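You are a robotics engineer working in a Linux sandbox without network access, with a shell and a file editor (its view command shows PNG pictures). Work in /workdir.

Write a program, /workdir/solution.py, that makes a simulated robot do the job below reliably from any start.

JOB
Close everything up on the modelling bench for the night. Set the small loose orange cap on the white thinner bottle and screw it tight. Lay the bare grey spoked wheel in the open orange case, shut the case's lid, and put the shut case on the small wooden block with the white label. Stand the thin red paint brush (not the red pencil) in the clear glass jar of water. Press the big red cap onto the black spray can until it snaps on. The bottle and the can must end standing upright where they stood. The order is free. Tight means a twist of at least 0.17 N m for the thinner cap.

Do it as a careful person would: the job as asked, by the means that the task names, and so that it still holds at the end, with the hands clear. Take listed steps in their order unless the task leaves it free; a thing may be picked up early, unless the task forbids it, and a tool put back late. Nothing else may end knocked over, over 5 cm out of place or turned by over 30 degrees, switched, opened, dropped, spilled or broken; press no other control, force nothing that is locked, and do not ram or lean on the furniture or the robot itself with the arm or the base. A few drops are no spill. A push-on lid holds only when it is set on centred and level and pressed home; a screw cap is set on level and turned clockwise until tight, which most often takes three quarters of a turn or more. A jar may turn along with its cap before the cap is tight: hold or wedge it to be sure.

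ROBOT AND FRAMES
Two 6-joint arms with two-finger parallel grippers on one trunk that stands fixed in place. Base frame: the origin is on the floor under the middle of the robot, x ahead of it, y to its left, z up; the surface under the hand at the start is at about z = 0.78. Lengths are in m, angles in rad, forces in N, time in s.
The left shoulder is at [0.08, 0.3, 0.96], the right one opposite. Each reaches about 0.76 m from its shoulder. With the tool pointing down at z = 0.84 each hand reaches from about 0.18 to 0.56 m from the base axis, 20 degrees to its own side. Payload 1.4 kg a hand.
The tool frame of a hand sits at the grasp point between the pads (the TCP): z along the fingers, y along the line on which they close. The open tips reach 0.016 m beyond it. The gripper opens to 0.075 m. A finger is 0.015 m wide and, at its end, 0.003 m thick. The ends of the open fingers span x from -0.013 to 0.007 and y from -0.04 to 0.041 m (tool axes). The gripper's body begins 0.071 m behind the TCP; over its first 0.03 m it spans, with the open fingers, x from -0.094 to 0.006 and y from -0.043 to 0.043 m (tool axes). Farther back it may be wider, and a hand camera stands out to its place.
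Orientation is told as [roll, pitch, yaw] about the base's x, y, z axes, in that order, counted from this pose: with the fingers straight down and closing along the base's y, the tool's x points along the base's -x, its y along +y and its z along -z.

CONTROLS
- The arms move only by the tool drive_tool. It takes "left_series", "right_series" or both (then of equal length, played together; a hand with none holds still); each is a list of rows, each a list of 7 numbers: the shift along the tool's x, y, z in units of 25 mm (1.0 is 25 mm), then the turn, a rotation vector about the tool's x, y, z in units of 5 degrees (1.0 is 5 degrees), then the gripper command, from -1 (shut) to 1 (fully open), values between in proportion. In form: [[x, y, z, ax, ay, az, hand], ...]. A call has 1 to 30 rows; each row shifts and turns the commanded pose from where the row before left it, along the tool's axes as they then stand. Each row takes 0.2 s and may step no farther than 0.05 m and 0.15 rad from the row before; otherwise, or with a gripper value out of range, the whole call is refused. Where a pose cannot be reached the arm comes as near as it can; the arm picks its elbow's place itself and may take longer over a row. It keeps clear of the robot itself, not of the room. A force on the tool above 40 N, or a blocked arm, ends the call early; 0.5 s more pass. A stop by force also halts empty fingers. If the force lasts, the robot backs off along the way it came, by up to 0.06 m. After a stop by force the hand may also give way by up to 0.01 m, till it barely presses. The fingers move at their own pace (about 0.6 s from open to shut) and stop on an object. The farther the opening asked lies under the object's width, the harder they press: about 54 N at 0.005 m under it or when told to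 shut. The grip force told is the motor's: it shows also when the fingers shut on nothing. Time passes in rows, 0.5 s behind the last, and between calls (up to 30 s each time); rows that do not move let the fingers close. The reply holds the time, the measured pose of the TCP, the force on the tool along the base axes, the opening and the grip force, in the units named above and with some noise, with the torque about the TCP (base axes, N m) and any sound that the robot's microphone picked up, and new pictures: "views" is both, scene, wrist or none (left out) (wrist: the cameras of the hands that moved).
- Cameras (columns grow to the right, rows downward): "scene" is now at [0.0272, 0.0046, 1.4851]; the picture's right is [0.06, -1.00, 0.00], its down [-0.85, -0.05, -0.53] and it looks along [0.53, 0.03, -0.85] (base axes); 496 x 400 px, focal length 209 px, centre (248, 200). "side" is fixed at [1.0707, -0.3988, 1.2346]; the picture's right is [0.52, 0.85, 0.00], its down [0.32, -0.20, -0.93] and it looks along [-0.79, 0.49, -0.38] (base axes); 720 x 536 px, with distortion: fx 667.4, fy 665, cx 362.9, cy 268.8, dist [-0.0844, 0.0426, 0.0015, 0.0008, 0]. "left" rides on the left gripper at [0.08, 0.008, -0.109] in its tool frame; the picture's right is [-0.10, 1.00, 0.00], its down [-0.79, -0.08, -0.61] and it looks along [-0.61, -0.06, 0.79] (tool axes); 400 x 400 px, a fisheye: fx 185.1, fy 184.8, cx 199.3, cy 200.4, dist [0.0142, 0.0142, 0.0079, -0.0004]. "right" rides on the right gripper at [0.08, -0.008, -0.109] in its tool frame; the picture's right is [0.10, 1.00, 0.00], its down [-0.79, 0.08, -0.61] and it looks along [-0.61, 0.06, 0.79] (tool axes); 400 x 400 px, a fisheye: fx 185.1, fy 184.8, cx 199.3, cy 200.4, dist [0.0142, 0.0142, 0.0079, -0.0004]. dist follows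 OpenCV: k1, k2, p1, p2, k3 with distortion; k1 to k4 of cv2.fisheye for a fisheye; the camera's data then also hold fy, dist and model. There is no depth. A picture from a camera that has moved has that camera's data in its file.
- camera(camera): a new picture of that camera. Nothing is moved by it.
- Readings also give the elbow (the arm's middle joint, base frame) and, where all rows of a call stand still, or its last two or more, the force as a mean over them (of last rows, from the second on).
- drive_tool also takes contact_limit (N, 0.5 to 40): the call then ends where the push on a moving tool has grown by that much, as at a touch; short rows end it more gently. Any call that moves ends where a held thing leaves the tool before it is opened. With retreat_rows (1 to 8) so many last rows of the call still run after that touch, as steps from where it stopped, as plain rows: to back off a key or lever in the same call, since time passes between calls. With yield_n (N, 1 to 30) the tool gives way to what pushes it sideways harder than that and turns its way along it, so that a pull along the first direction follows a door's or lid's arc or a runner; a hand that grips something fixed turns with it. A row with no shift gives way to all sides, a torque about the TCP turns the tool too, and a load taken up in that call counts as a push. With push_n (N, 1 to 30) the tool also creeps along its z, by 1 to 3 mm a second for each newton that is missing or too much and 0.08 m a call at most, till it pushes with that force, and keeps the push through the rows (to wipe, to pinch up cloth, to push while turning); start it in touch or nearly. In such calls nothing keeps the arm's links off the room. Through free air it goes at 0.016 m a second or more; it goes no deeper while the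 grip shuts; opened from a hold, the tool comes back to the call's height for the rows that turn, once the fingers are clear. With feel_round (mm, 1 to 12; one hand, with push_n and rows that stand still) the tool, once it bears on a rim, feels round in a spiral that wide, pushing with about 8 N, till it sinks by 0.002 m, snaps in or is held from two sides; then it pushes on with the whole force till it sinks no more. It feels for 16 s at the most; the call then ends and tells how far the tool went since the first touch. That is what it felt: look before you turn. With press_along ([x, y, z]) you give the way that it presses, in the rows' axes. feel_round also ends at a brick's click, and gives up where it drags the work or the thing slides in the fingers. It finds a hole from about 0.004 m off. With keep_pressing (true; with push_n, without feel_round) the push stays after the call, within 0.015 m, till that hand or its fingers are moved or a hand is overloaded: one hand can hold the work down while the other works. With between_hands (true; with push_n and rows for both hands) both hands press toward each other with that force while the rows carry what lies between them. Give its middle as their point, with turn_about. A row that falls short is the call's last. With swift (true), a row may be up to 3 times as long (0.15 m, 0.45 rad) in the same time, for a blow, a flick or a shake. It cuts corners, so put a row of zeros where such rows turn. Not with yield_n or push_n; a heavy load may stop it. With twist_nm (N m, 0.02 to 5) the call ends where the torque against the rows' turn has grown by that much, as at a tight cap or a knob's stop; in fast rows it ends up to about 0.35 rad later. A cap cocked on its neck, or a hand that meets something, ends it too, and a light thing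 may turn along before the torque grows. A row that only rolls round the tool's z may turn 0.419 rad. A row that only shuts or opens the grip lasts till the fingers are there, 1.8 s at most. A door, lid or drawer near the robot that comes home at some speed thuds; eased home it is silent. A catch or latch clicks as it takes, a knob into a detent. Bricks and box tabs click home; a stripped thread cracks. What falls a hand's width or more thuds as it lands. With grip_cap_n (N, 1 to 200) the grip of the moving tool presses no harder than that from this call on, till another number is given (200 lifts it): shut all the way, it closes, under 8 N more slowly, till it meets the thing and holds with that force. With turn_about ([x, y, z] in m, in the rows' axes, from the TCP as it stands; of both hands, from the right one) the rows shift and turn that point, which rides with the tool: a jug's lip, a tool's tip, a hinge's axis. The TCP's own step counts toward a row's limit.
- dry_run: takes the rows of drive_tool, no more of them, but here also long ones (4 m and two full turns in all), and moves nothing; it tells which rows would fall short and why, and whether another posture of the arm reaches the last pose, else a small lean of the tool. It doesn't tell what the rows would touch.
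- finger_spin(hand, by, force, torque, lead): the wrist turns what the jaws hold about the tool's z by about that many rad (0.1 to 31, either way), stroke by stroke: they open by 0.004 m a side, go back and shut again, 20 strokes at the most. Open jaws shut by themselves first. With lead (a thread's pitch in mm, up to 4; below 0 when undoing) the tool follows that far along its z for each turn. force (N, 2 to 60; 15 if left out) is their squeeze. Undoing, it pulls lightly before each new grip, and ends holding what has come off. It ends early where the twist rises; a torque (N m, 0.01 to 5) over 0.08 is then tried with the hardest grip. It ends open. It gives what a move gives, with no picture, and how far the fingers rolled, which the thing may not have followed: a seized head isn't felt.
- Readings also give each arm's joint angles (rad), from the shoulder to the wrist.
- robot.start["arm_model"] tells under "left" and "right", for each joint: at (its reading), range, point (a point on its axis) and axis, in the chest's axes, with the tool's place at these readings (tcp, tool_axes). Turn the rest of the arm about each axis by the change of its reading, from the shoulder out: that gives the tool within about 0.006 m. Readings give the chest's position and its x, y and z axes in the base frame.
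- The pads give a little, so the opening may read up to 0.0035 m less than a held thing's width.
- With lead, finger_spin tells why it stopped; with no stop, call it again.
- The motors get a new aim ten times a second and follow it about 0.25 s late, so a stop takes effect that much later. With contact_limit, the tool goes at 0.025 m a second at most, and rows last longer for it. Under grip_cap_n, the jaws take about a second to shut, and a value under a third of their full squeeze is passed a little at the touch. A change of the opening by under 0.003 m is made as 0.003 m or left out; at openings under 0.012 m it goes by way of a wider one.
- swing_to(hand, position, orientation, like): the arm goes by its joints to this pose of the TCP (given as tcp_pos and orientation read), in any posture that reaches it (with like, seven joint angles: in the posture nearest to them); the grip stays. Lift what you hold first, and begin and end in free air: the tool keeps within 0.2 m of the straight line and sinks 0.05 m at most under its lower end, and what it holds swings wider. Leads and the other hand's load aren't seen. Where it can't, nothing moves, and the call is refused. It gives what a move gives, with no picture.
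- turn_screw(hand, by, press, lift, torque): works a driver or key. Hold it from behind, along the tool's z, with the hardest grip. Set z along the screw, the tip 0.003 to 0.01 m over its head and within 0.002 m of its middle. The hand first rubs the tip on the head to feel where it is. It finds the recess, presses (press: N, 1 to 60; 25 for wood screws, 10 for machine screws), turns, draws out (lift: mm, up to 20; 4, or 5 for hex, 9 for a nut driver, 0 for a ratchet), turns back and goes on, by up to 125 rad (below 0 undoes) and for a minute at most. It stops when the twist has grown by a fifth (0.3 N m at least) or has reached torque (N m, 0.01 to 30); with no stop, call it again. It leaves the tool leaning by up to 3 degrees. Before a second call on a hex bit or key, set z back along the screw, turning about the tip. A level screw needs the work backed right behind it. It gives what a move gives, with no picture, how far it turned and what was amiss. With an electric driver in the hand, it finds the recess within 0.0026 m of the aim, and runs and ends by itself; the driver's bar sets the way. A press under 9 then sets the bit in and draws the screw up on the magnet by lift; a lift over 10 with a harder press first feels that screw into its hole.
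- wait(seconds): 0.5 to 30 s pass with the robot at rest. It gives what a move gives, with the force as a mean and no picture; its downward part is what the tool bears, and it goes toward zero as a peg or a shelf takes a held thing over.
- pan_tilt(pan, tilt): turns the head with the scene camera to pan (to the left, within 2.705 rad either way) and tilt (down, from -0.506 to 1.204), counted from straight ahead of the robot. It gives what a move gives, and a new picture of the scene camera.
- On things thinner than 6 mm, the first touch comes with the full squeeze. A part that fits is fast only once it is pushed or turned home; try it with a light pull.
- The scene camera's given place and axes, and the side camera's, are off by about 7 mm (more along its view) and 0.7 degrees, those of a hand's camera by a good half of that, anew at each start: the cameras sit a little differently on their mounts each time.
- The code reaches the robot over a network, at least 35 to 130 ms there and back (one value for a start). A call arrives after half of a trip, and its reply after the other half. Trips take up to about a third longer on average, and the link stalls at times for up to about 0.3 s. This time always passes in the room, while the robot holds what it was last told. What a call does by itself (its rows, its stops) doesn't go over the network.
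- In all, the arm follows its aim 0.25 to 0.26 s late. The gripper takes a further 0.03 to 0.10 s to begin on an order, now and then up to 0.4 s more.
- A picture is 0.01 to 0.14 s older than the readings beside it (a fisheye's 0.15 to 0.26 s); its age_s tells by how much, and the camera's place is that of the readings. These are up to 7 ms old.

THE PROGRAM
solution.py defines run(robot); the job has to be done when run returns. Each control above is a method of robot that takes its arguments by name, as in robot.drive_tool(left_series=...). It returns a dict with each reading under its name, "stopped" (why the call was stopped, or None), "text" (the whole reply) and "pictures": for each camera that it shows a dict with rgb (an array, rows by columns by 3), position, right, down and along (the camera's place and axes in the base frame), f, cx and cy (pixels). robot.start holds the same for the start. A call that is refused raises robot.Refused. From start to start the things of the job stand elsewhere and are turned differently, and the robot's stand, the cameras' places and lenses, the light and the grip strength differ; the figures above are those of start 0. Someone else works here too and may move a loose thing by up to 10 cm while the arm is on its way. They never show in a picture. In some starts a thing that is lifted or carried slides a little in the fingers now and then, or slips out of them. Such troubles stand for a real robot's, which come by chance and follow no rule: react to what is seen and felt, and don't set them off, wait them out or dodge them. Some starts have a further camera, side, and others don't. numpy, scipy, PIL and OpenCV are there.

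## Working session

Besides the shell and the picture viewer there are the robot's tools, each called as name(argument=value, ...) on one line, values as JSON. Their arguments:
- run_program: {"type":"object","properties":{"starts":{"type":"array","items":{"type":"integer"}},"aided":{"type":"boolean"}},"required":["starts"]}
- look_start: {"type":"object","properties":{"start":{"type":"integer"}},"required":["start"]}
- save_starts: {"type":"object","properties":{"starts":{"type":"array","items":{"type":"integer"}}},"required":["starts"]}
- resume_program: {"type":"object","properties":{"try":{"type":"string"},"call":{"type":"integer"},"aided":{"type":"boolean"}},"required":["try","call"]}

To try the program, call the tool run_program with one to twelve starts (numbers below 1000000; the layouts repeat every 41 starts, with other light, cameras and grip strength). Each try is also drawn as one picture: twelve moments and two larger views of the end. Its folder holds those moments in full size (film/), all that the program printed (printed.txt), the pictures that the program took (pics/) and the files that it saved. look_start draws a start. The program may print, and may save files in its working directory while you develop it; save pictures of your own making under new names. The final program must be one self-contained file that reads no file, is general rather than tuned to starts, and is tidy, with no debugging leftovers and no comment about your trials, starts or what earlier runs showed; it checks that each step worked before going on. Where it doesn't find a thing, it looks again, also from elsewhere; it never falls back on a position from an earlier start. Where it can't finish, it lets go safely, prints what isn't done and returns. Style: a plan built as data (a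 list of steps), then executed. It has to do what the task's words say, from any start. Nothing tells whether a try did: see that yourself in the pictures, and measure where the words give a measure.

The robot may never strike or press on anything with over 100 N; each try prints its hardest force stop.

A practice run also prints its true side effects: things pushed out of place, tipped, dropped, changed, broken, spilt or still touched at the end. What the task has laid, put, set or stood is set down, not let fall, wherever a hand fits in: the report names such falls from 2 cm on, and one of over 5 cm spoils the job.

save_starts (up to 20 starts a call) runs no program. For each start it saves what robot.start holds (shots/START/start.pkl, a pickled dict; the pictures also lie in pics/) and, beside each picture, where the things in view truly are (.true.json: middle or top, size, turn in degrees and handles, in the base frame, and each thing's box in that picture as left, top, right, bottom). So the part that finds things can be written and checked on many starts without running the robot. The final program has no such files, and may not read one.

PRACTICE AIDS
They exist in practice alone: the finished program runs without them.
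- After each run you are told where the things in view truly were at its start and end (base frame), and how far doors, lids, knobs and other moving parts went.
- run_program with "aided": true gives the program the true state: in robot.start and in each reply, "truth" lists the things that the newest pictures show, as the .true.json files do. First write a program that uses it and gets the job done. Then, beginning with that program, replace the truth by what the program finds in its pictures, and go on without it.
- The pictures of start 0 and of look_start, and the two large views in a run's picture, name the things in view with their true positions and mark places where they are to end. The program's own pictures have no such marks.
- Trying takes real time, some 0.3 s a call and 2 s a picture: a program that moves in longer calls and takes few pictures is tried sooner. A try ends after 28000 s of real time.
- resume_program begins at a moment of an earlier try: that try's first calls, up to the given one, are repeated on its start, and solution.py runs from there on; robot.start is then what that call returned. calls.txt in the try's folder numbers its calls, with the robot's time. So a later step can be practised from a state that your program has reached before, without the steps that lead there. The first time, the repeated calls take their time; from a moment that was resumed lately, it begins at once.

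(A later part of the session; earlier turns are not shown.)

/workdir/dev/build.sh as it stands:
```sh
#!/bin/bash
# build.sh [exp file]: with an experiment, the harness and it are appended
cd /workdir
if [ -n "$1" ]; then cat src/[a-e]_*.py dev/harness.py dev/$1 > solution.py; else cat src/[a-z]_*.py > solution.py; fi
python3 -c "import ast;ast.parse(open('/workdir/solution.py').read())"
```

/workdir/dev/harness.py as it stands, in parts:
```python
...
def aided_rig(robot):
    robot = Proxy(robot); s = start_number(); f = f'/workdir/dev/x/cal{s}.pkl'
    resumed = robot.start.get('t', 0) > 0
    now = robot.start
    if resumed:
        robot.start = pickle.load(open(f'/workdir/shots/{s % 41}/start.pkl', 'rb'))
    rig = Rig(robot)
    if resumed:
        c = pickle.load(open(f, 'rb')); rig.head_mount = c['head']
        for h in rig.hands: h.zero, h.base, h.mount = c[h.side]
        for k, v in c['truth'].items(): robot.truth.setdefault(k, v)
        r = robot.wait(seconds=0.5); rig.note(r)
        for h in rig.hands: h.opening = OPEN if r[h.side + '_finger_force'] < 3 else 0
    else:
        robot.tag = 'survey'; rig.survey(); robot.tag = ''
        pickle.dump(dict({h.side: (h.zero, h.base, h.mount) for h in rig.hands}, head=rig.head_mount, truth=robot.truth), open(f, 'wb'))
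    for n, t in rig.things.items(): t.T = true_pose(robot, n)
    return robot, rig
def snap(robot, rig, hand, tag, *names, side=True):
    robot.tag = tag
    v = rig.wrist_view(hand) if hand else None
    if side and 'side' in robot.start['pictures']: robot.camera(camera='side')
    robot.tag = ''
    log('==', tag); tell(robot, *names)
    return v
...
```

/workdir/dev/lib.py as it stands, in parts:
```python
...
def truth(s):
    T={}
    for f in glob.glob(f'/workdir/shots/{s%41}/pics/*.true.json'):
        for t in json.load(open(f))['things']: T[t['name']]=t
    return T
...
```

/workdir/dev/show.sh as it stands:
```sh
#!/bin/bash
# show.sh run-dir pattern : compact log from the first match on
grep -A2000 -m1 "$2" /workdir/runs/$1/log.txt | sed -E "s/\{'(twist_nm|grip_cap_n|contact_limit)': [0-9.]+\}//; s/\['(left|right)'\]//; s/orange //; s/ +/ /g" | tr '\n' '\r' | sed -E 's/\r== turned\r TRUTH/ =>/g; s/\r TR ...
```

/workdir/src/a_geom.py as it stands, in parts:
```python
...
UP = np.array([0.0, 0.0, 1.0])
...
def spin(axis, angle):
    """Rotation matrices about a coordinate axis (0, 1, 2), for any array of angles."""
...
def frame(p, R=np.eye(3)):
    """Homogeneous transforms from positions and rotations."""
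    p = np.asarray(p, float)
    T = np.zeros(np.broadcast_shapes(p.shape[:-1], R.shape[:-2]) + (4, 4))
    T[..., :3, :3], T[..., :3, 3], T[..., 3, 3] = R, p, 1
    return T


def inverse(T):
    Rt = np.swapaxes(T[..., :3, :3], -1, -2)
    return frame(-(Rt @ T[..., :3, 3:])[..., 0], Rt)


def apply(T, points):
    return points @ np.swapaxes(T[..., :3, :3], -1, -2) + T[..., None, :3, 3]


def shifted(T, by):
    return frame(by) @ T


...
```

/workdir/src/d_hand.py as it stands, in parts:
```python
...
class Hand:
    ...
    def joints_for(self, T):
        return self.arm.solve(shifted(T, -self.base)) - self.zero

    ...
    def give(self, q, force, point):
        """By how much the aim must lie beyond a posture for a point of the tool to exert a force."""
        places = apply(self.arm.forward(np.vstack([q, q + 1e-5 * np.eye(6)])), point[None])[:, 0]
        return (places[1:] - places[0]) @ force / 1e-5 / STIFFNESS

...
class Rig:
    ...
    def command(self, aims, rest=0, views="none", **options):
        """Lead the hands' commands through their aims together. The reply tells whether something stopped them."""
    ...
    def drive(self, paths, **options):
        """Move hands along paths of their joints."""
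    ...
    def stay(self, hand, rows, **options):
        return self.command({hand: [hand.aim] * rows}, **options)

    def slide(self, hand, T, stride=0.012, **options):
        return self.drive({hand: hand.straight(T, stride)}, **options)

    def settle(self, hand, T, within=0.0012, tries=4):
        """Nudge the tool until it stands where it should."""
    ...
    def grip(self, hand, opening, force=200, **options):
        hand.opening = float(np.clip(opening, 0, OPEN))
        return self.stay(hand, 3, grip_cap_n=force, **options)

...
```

```bash
cd /workdir && sed -n 30,48p runs/011_start0/calls.txt | cut -c1-150; dev/show.sh 011_start0 'near bottle' 16
cat > dev/exp8.py <<'EOF'
def run(robot):
    robot, rig = aided_rig(robot); th = rig.things
    cap, bottle = th['orange cap'], th['bottle']; hand = rig.hands[1]
    rig.command({hand: [hand.joints_for(shifted(hand.pose, UP * 0.003))]})
    snap(robot, rig, hand, 'begin', 'orange cap', 'bottle')
    P = hand.pose
    A = frame(robot.truth['thinner cap']['centre']); point = apply(inverse(P), A[None, :3, 3])[0]
    def at(angles): return hand.joints_for(A @ frame(np.zeros(3), spin(2, -np.radians(angles))) @ inverse(A) @ P)
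    def aims(angles, forces): return [q + hand.give(q, -UP * f, point) for q, f in zip(at(angles), forces)]
    for stroke, force in enumerate([0, 8, 28, 15, 15, 28, 28, 28]):
        rig.command({hand: aims(np.zeros(4), np.linspace(0, force, 5)[1:])}, rest=2)
        snap(robot, rig, None, 'pressed %d' % force, 'orange cap', 'bottle')
        for part in range(4):
            r = rig.command({hand: aims(part * 20 + np.arange(1, 6) * 4, [force] * 5)}, twist_nm=0.3)
            snap(robot, rig, None, 'turned', 'orange cap', 'bottle')
            if r['stopped']: break
        if r['stopped']: break
        rig.command({hand: aims(np.full(4, 80), np.linspace(force, 0, 5)[1:])}, rest=1)
        rig.grip(hand, 0.045)
        rig.drive({hand: at(np.linspace(80, 0, 14)[1:])}); rig.settle(hand, P)
        rig.grip(hand, 0)
        snap(robot, rig, hand, 'regripped', 'orange cap', 'bottle')
    rig.stay(hand, 2)
    rig.grip(hand, 0.045); rig.slide(hand, shifted(hand.pose, UP * 0.03))
    snap(robot, rig, hand, 'end', 'orange cap', 'bottle')
EOF
dev/build.sh exp8.py
```

```text
30 70.5 s drive_tool
31 71.5 s drive_tool
32 72.5 s drive_tool
33 74.8 s drive_tool
34 75.8 s drive_tool
35 77.0 s drive_tool
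36 77.9 s drive_tool
37 78.0 s camera
38 81.4 s drive_tool
39 82.3 s drive_tool
40 82.4 s camera
41 84.2 s drive_tool
42 85.2 s drive_tool
43 85.2 s camera
44 87.0 s drive_tool
45 88.0 s drive_tool
46 88.9 s drive_tool
47 90.9 s drive_tool
48 91.9 s drive_tool
== near bottle => cap [ 430 -236 917] y-39.0 t1 | bottle [ 430 -235 838] y-108.0 t0 
 #33 t74.8 r n9 p[ 433.5 -253.4 925.2] F[-4. 0. -1.] M[-0.08 -0.03 0. ] w24.8 g54 
 #34 t75.8 r n2 p[ 435.8 -252.3 923.2] F[-5. -0. -1.] M[-0.04 -0.01 -0.01] w24.8 g54 
 #35 t77.0 r n3 p[ 434.6 -252.9 915.6] F[-1. 2. 2.] M[-0.12 -0.02 -0.08] w24.8 g54 
 #36 t77.9 r n2 p[ 434.7 -252.9 915.7] F[0. 0. 1.] M[-0.07 0.05 0. ] w24.8 g54 
== beside => cap [ 434 -244 906] y-36.0 t25 | bottle [ 430 -235 838] y-108.0 t0 
 #38 t81.4 r n14 p[ 429.2 -236.7 913.2] F[3. 0. 0.] M[0.05 0.03 0.06] w24.8 g53 
 #39 t82.3 r n2 p[ 429.1 -236.7 913.2] F[4. 0. 0.] M[0. 0.03 0.07] w24.8 g54 
== level => cap [ 429 -233 902] y-39.0 t0 | bottle [ 430 -234 838] y-108.0 t1 
 #41 t84.2 r n6 p[ 428.8 -239.7 906.4] F[3. 3. 5.] M[ 0.04 0.07 -0.04] w24.8 g53 
 #42 t85.2 r n2 p[ 428.8 -239.7 906.5] F[3. 2. 4.] M[ 0.04 0.15 -0.04] w24.8 g54 
== RESULT err [1.22 1.23 0.04] lean 25 read z -7.7 F [3. 3. 5.] => cap [ 428 -233 895] y-39.0 t1 | bottle [ 428 -233 838] y-108.0 t0 
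 #44 t87.0 r n6 p[ 427.7 -240.2 923.2] F[-0. 0. -3.] M[ 0.04 0. -0.02] w24.8 g54 
 #45 t88.0 r n2 p[ 430.4 -241.1 925.8] F[-0. 0. -3.] M[-0.01 -0.01 -0.04] w24.8 g54 
 #46 t88.9 r n2 p[ 430.5 -241.1 925.9] F[-1. 1. -3.] M[ 0. -0.02 -0.01] w24.8 g54 
== near bottle => cap [ 430 -235 914] y-39.0 t1 | bottle [ 430 -235 857] y-108.0 t1 
```

resume_program(try="011_start0", call=42, aided=true)

```text
start 0: the program crashed; ended at 86 s after 2 calls; force stops 0; side effects: thinner/cap is still touched; picture: runs/012_start0/film.png
truly, at the start (base frame, m): thinner bottle middle [0.43, -0.235, 0.838], turned -108.0 degrees; grey spoked wheel middle [0.316, -0.145, 0.787], turned 50.0 degrees; parts case top [0.351, -0.018, 0.782], turned 118.0 degrees; parts case lid middle [0.314, -0.037, 0.839], turned to 100.0 degrees (shut 0.0, open 115.0); orange parts case middle [0.351, -0.018, 0.792], turned 118.0 degrees; wooden display base middle [0.512, -0.01, 0.789], turned 168.0 degrees; red paint brush middle [0.327, 0.291, 0.783], turned 131.0 degrees; rinsing jar middle [0.679, 0.144, 0.822], turned -11.0 degrees; spray can middle [0.538, 0.139, 0.869], turned 18.0 degrees; thinner cap middle [0.51, -0.22, 0.787], turned -90.0 degrees; lid middle [0.55, 0.26, 0.806], turned -90.0 degrees; timer dial middle [0.625, -0.335, 0.828], turned to 0.0 degrees (shut 0.0, open 355.0); kitchen timer middle [0.625, -0.335, 0.797], turned -90.0 degrees; steel parts dish middle [0.645, -0.455, 0.801], turned -90.0 degrees; black computer mouse middle [0.68, -0.219, 0.801], turned -87.0 degrees; left mouse button middle [0.703, -0.2, 0.81], turned to -0.0 degrees (shut 0.0, open 2.0)
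truly, at the end (base frame, m): thinner bottle middle [0.428, -0.233, 0.838], turned -108.0 degrees; grey spoked wheel middle [0.316, -0.145, 0.787], turned 50.0 degrees; parts case top [0.351, -0.018, 0.782], turned 118.0 degrees; parts case lid middle [0.314, -0.037, 0.839], turned to 100.0 degrees (shut 0.0, open 115.0); orange parts case middle [0.351, -0.018, 0.792], turned 118.0 degrees; wooden display base middle [0.512, -0.01, 0.789], turned 168.0 degrees; red paint brush middle [0.327, 0.291, 0.783], turned 131.0 degrees; rinsing jar middle [0.679, 0.144, 0.822], turned -11.0 degrees; spray can middle [0.538, 0.139, 0.869], turned 18.0 degrees; thinner cap middle [0.428, -0.233, 0.895], turned -39.0 degrees; timer dial middle [0.625, -0.335, 0.828], turned to 0.0 degrees (shut 0.0, open 355.0); kitchen timer middle [0.625, -0.335, 0.797], turned -90.0 degrees; black computer mouse middle [0.68, -0.219, 0.801], turned -87.0 degrees; left mouse button middle [0.703, -0.2, 0.81], turned to -0.0 degrees (shut 0.0, open 2.0); right mouse button middle [0.706, -0.235, 0.81], turned to -0.0 degrees (shut 0.0, open 2.0); scroll wheel middle [0.712, -0.217, 0.802], turned to 0.0 degrees (shut 0.0, open 360.0)
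truly, parts that move: parts case lid turns from 0 (shut) to 115 (open) degrees: 100 at the start, 100 to 100 on the way, 100 at the end; timer dial turns from 0 (shut) to 355 (open) degrees: 0 at the start, 0 to 0 on the way, 0 at the end; left mouse button turns from 0 (shut) to 2 (open) degrees: -0 at the start, -0 to -0 on the way, -0 at the end; tweezer leg turns from 0 (shut) to 6 (open) degrees: -0 at the start, -0 to -0 on the way, -0 at the end; right mouse button turns from 0 (shut) to 2 (open) degrees: -0 at the start, -0 to -0 on the way, -0 at the end; scroll wheel turns from 0 (shut) to 360 (open) degrees: 0 at the start, 0 to 0 on the way, 0 at the end
Traceback (most recent call last):
  File "solution.py", line 867, in run
    rig.command({hand: [hand.joints_for(shifted(hand.pose, UP * 0.003))]})
    ~~~~~~~~~~~^^^^^^^^^^^^^^^^^^^^^^^^^^^^^^^^^^^^^^^^^^^^^^^^^^^^^^^^^^^
  File "solution.py", line 594, in command
    reply = self.note(self.robot.drive_tool(**{k: rows[part].tolist() for k, rows in series.items()}, **options,
                      ~~~~~~~~~~~~~~~~~~~~~^^^^^^^^^^^^^^^^^^^^^^^^^^^^^^^^^^^^^^^^^^^^^^^^^^^^^^^^^^^^^^^^^^^^^
  File "solution.py", line 779, in call
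    r = f(**k); s.note(r)
Refused: row 1 steps farther than a row can; nothing moved
```

```bash
cd /workdir && d=$(ls runs | tail -1); dev/show.sh $d 'begin' 900 | grep -E '=>|STOP' | head -70
```

```text
(no output)
```

```bash
cd /workdir && sed -i "s/for h in rig.hands: h.opening = OPEN if/for h in rig.hands: h.aim = h.read_joints; h.opening = OPEN if/" dev/harness.py && dev/build.sh exp8.py
```

```text
(no output)
```

resume_program(try="011_start0", call=42, aided=true)

```text
start 0: the program ran to its end; ended at 240 s after 144 calls; force stops 0; side effects: none; picture: runs/013_start0/film.png
truly, at the start (base frame, m): thinner bottle middle [0.43, -0.235, 0.838], turned -108.0 degrees; grey spoked wheel middle [0.316, -0.145, 0.787], turned 50.0 degrees; parts case top [0.351, -0.018, 0.782], turned 118.0 degrees; parts case lid middle [0.314, -0.037, 0.839], turned to 100.0 degrees (shut 0.0, open 115.0); orange parts case middle [0.351, -0.018, 0.792], turned 118.0 degrees; wooden display base middle [0.512, -0.01, 0.789], turned 168.0 degrees; red paint brush middle [0.327, 0.291, 0.783], turned 131.0 degrees; rinsing jar middle [0.679, 0.144, 0.822], turned -11.0 degrees; spray can middle [0.538, 0.139, 0.869], turned 18.0 degrees; thinner cap middle [0.51, -0.22, 0.787], turned -90.0 degrees; lid middle [0.55, 0.26, 0.806], turned -90.0 degrees; timer dial middle [0.625, -0.335, 0.828], turned to 0.0 degrees (shut 0.0, open 355.0); kitchen timer middle [0.625, -0.335, 0.797], turned -90.0 degrees; steel parts dish middle [0.645, -0.455, 0.801], turned -90.0 degrees; black computer mouse middle [0.68, -0.219, 0.801], turned -87.0 degrees; left mouse button middle [0.703, -0.2, 0.81], turned to -0.0 degrees (shut 0.0, open 2.0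)
truly, at the end (base frame, m): thinner bottle middle [0.436, -0.257, 0.838], turned -60.0 degrees; grey spoked wheel middle [0.316, -0.145, 0.787], turned 50.0 degrees; parts case top [0.351, -0.018, 0.782], turned 118.0 degrees; parts case lid middle [0.314, -0.037, 0.839], turned to 100.0 degrees (shut 0.0, open 115.0); orange parts case middle [0.351, -0.018, 0.792], turned 118.0 degrees; wooden display base middle [0.512, -0.01, 0.789], turned 168.0 degrees; red paint brush middle [0.327, 0.291, 0.783], turned 131.0 degrees; rinsing jar middle [0.679, 0.144, 0.822], turned -11.0 degrees; spray can middle [0.538, 0.139, 0.869], turned 18.0 degrees; thinner cap middle [0.436, -0.257, 0.892], turned 119.0 degrees; timer dial middle [0.625, -0.335, 0.828], turned to 0.0 degrees (shut 0.0, open 355.0); kitchen timer middle [0.625, -0.335, 0.797], turned -90.0 degrees; black computer mouse middle [0.68, -0.219, 0.801], turned -87.0 degrees; left mouse button middle [0.703, -0.2, 0.81], turned to -0.0 degrees (shut 0.0, open 2.0); right mouse button middle [0.706, -0.235, 0.81], turned to -0.0 degrees (shut 0.0, open 2.0); scroll wheel middle [0.712, -0.217, 0.802], turned to 0.0 degrees (shut 0.0, open 360.0)
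truly, parts that move: parts case lid turns from 0 (shut) to 115 (open) degrees: 100 at the start, 100 to 100 on the way, 100 at the end; timer dial turns from 0 (shut) to 355 (open) degrees: 0 at the start, 0 to 0 on the way, 0 at the end; left mouse button turns from 0 (shut) to 2 (open) degrees: -0 at the start, -0 to -0 on the way, -0 at the end; right mouse button turns from 0 (shut) to 2 (open) degrees: -0 at the start, -0 to -0 on the way, -0 at the end; scroll wheel turns from 0 (shut) to 360 (open) degrees: 0 at the start, 0 to 0 on the way, 0 at the end
```

```bash
cd /workdir && d=$(ls runs | tail -1); dev/show.sh $d 'begin' 900 | grep -E '=>|STOP' | sed -E 's/^ #[0-9]+ t[0-9.]+ r n[0-9]+ //; s/w24.. g5.//' | head -70
```

```text
== begin => cap [ 428 -233 895] y-39.0 t1 | bottle [ 428 -233 838] y-108.0 t0 
== pressed 0 => cap [ 428 -233 895] y-39.0 t1 | bottle [ 429 -233 838] y-108.0 t0 
p[ 426.7 -242.7 907. ] F[-1. -0. 1.] M[0. 0.04 0.08]   => cap [ 427 -237 895] y-58.0 t1 | bottle [ 428 -238 838] y-127.0 t1 
p[ 423.5 -241.8 907.1] F[-5. -1. 1.] M[0. 0.03 0.03]   => cap [ 425 -237 895] y-78.0 t1 | bottle [ 425 -237 838] y-147.0 t0 
p[ 422.2 -239.4 907.5] F[2. 1. 3.] M[0.08 0.07 0.08]   => cap [ 424 -235 895] y-98.0 t1 | bottle [ 424 -236 838] y-167.0 t1 
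p[ 423.2 -238. 907.6] F[-5. -0. -1.] M[-0.01 0.05 0.06]   => cap [ 426 -235 895] y-118.0 t0 | bottle [ 425 -235 838] y173.0 t0 
== regripped => cap [ 428 -233 896] y-118.0 t1 | bottle [ 426 -234 838] y173.0 t1 
== pressed 8 => cap [ 427 -233 895] y-118.0 t1 | bottle [ 426 -234 838] y173.0 t1 
p[ 426.5 -240.7 906.4] F[-5. -1. 7.] M[ 0.05 -0.08 0.14]   => cap [ 427 -233 895] y-137.0 t1 | bottle [ 426 -234 838] y172.0 t1 
p[ 425. -240.5 906.5] F[-6. -1. 7.] M[ 0.03 -0.1 0.1 ]   => cap [ 427 -234 895] y-157.0 t1 | bottle [ 426 -234 838] y171.0 t1 
p[ 424.5 -239.2 906.8] F[0. 1. 8.] M[ 0.02 -0.05 0.08]   => cap [ 428 -234 895] y-177.0 t2 | bottle [ 427 -233 838] y169.0 t1 
p[ 423.1 -238.1 906.8] F[-5. -0. 7.] M[-0.06 -0.06 0.08]   => cap [ 427 -234 895] y164.0 t1 | bottle [ 426 -233 838] y168.0 t1 
== regripped => cap [ 426 -233 894] y163.0 t0 | bottle [ 426 -233 838] y168.0 t0 
== pressed 28 => cap [ 426 -233 894] y163.0 t0 | bottle [ 426 -233 838] y168.0 t0 
p[ 423.8 -239.5 901.5] F[-2. -2. 25.] M[ 0.24 -0.14 0.16]   => cap [ 426 -232 894] y144.0 t0 | bottle [ 426 -233 838] y168.0 t0 
p[ 423.5 -238.8 903.1] F[-3. -0. 25.] M[ 0.23 -0.23 0.07]   => cap [ 427 -232 894] y124.0 t1 | bottle [ 426 -232 838] y168.0 t0 
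p[ 422.9 -237.8 903.2] F[-0. 1. 26.] M[ 0.17 -0.23 0.03]   => cap [ 427 -232 893] y104.0 t1 | bottle [ 426 -232 838] y168.0 t0 
p[ 422.3 -236.4 903.2] F[-4. -1. 25.] M[ 0.13 -0.36 0.08]   => cap [ 427 -232 893] y84.0 t1 | bottle [ 427 -232 838] y167.0 t0 
== regripped => cap [ 428 -233 894] y84.0 t1 | bottle [ 427 -234 838] y167.0 t1 
== pressed 15 => cap [ 427 -233 893] y84.0 t1 | bottle [ 427 -234 838] y167.0 t0 
p[ 426.3 -240.6 905. ] F[-3. -1. 13.] M[ 0.07 -0.21 0.11]   => cap [ 427 -233 893] y65.0 t1 | bottle [ 427 -233 838] y167.0 t1 
p[ 425.2 -240.3 905.3] F[-2. 0. 13.] M[ 0.01 -0.18 0.08]   => cap [ 428 -233 893] y45.0 t1 | bottle [ 427 -233 838] y166.0 t1 
p[ 424.1 -238.9 905.4] F[-4. 1. 12.] M[ 0.02 -0.16 0.08]   => cap [ 428 -233 893] y25.0 t1 | bottle [ 427 -233 838] y166.0 t1 
p[ 423.1 -237.5 905.5] F[-3. -0. 13.] M[-0.09 -0.17 0.1 ]   => cap [ 428 -233 893] y5.0 t1 | bottle [ 427 -233 838] y165.0 t1 
== regripped => cap [ 427 -233 893] y5.0 t0 | bottle [ 427 -233 838] y165.0 t0 
== pressed 15 => cap [ 427 -233 892] y5.0 t0 | bottle [ 427 -233 838] y165.0 t0 
p[ 426.3 -239.7 904.5] F[-5. -2. 11.] M[ 0.01 -0.26 0.13]   => cap [ 427 -232 892] y-14.0 t1 | bottle [ 427 -232 838] y162.0 t0 
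p[ 426.7 -235.2 904.9] F[-5. -1. 12.] M[ 0.07 -0.12 0.15]   => cap [ 429 -228 892] y-34.0 t0 | bottle [ 429 -228 838] y143.0 t0 
p[ 428.6 -235.6 905.1] F[-6. -1. 12.] M[-0.07 -0.09 0.14]   => cap [ 432 -230 892] y-54.0 t0 | bottle [ 432 -230 838] y124.0 t0 
p[ 428.1 -236.1 905.4] F[ 1. -0. 13.] M[0.05 0.04 0.17]   => cap [ 433 -232 892] y-74.0 t0 | bottle [ 433 -232 838] y105.0 t0 
== regripped => cap [ 432 -243 893] y-78.0 t2 | bottle [ 434 -243 839] y100.0 t2 
== pressed 28 => cap [ 433 -243 893] y-78.0 t2 | bottle [ 434 -243 838] y100.0 t2 
p[ 426.8 -240.8 902.2] F[-0. 0. 24.] M[-0.13 0.12 0.25]   => cap [ 431 -246 893] y-97.0 t2 | bottle [ 433 -246 838] y85.0 t2 
p[ 427.9 -242.5 903.6] F[-1. 0. 25.] M[0.09 0.07 0.18]   => cap [ 428 -248 893] y-116.0 t3 | bottle [ 429 -250 838] y65.0 t2 
p[ 426.2 -243.8 904.1] F[-3. -1. 25.] M[-0.01 0. 0.18]   => cap [ 423 -249 893] y-136.0 t4 | bottle [ 424 -252 839] y45.0 t3 
p[ 423.6 -244.6 904.6] F[-2. -1. 26.] M[ 0.13 -0.03 0.19]   => cap [ 418 -249 893] y-156.0 t4 | bottle [ 418 -252 839] y25.0 t3 
== regripped => cap [ 421 -255 894] y128.0 t7 | bottle [ 428 -254 840] y-51.0 t7 
== pressed 28 => cap [ 436 -253 892] y128.0 t0 | bottle [ 436 -253 838] y-51.0 t0 
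p[ 394.8 -229.6 846. ] F[-4. -2. 1.] M[0.01 0.06 0.07] w0.0 g39  => cap [ 436 -253 892] y128.0 t0 | bottle [ 436 -253 838] y-51.0 t0 
p[ 405.8 -227.2 846. ] F[-9. -2. -0.] M[-0.01 -0.07 0.07] w0.0 g38  => cap [ 436 -253 892] y128.0 t0 | bottle [ 436 -253 838] y-51.0 t0 
p[ 414.7 -227. 846.3] F[2. 1. 0.] M[0.02 0.08 0. ] w0.0 g40  => cap [ 435 -258 893] y128.0 t2 | bottle [ 435 -256 839] y-51.0 t2 
p[ 419.8 -229.8 846. ] F[-8. 1. 1.] M[ 0.04 0.02 -0.02] w0.0 g38  => cap [ 432 -264 894] y128.0 t6 | bottle [ 434 -259 840] y-50.0 t5 
== regripped => cap [ 437 -255 892] y128.0 t0 | bottle [ 437 -255 838] y-51.0 t0 
== pressed 28 => cap [ 437 -255 892] y128.0 t0 | bottle [ 437 -255 838] y-51.0 t0 
p[ 395.5 -229.3 846. ] F[ 1. 1. -0.] M[-0.08 0.04 -0.04] w0.0 g40  => cap [ 437 -255 892] y128.0 t0 | bottle [ 437 -255 838] y-51.0 t0 
p[ 405.4 -227.7 846. ] F[-8. -2. 0.] M[0.07 0.01 0.04] w0.0 g39  => cap [ 437 -255 892] y128.0 t0 | bottle [ 437 -255 838] y-51.0 t0 
p[ 414.1 -226.9 846.1] F[-6. -1. 0.] M[0.01 0.01 0.07] w0.0 g38  => cap [ 437 -258 893] y128.0 t2 | bottle [ 437 -257 839] y-51.0 t2 
p[ 419.9 -229.7 846.4] F[-5. -0. -0.] M[0.02 0.01 0.04] w0.0 g39  => cap [ 434 -264 893] y128.0 t5 | bottle [ 436 -260 839] y-51.0 t5 
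== regripped => cap [ 436 -257 892] y119.0 t0 | bottle [ 436 -257 838] y-60.0 t0 
== end => cap [ 436 -257 892] y119.0 t0 | bottle [ 436 -257 838] y-60.0 t0 
```

```bash
cd /workdir; ls; ls src dev runs; wc -l src/*
```

```text
dev
pics
runs
shots
solution.py
src
start0
view
dev:
ba.py
ba1.py
build.sh
exp2.py
exp3.py
exp4.py
exp5.py
exp6.py
exp7.py
exp8.py
fit1.py
gt.py
harness.py
kin.py
lib.py
show.sh
t1.py
t10.py
t11.py
t2.py
t3.py
t4.py
t5.py
t6.py
t7.py
t8.py
t9.py
x

runs:
003_start0
004_start13
004_start3
004_start7
005_start0
005_start36
005_start5
006_start0
007_start0
007_start1
008_start0
008_start36
008_start5
009_start0
010_start0
010_start36
011_start0
012_start0
013_start0

src:
a_geom.py
b_view.py
c_things.py
d_hand.py
e_jobs.py
  137 src/a_geom.py
  216 src/b_view.py
   86 src/c_things.py
  283 src/d_hand.py
   35 src/e_jobs.py
  757 total
```

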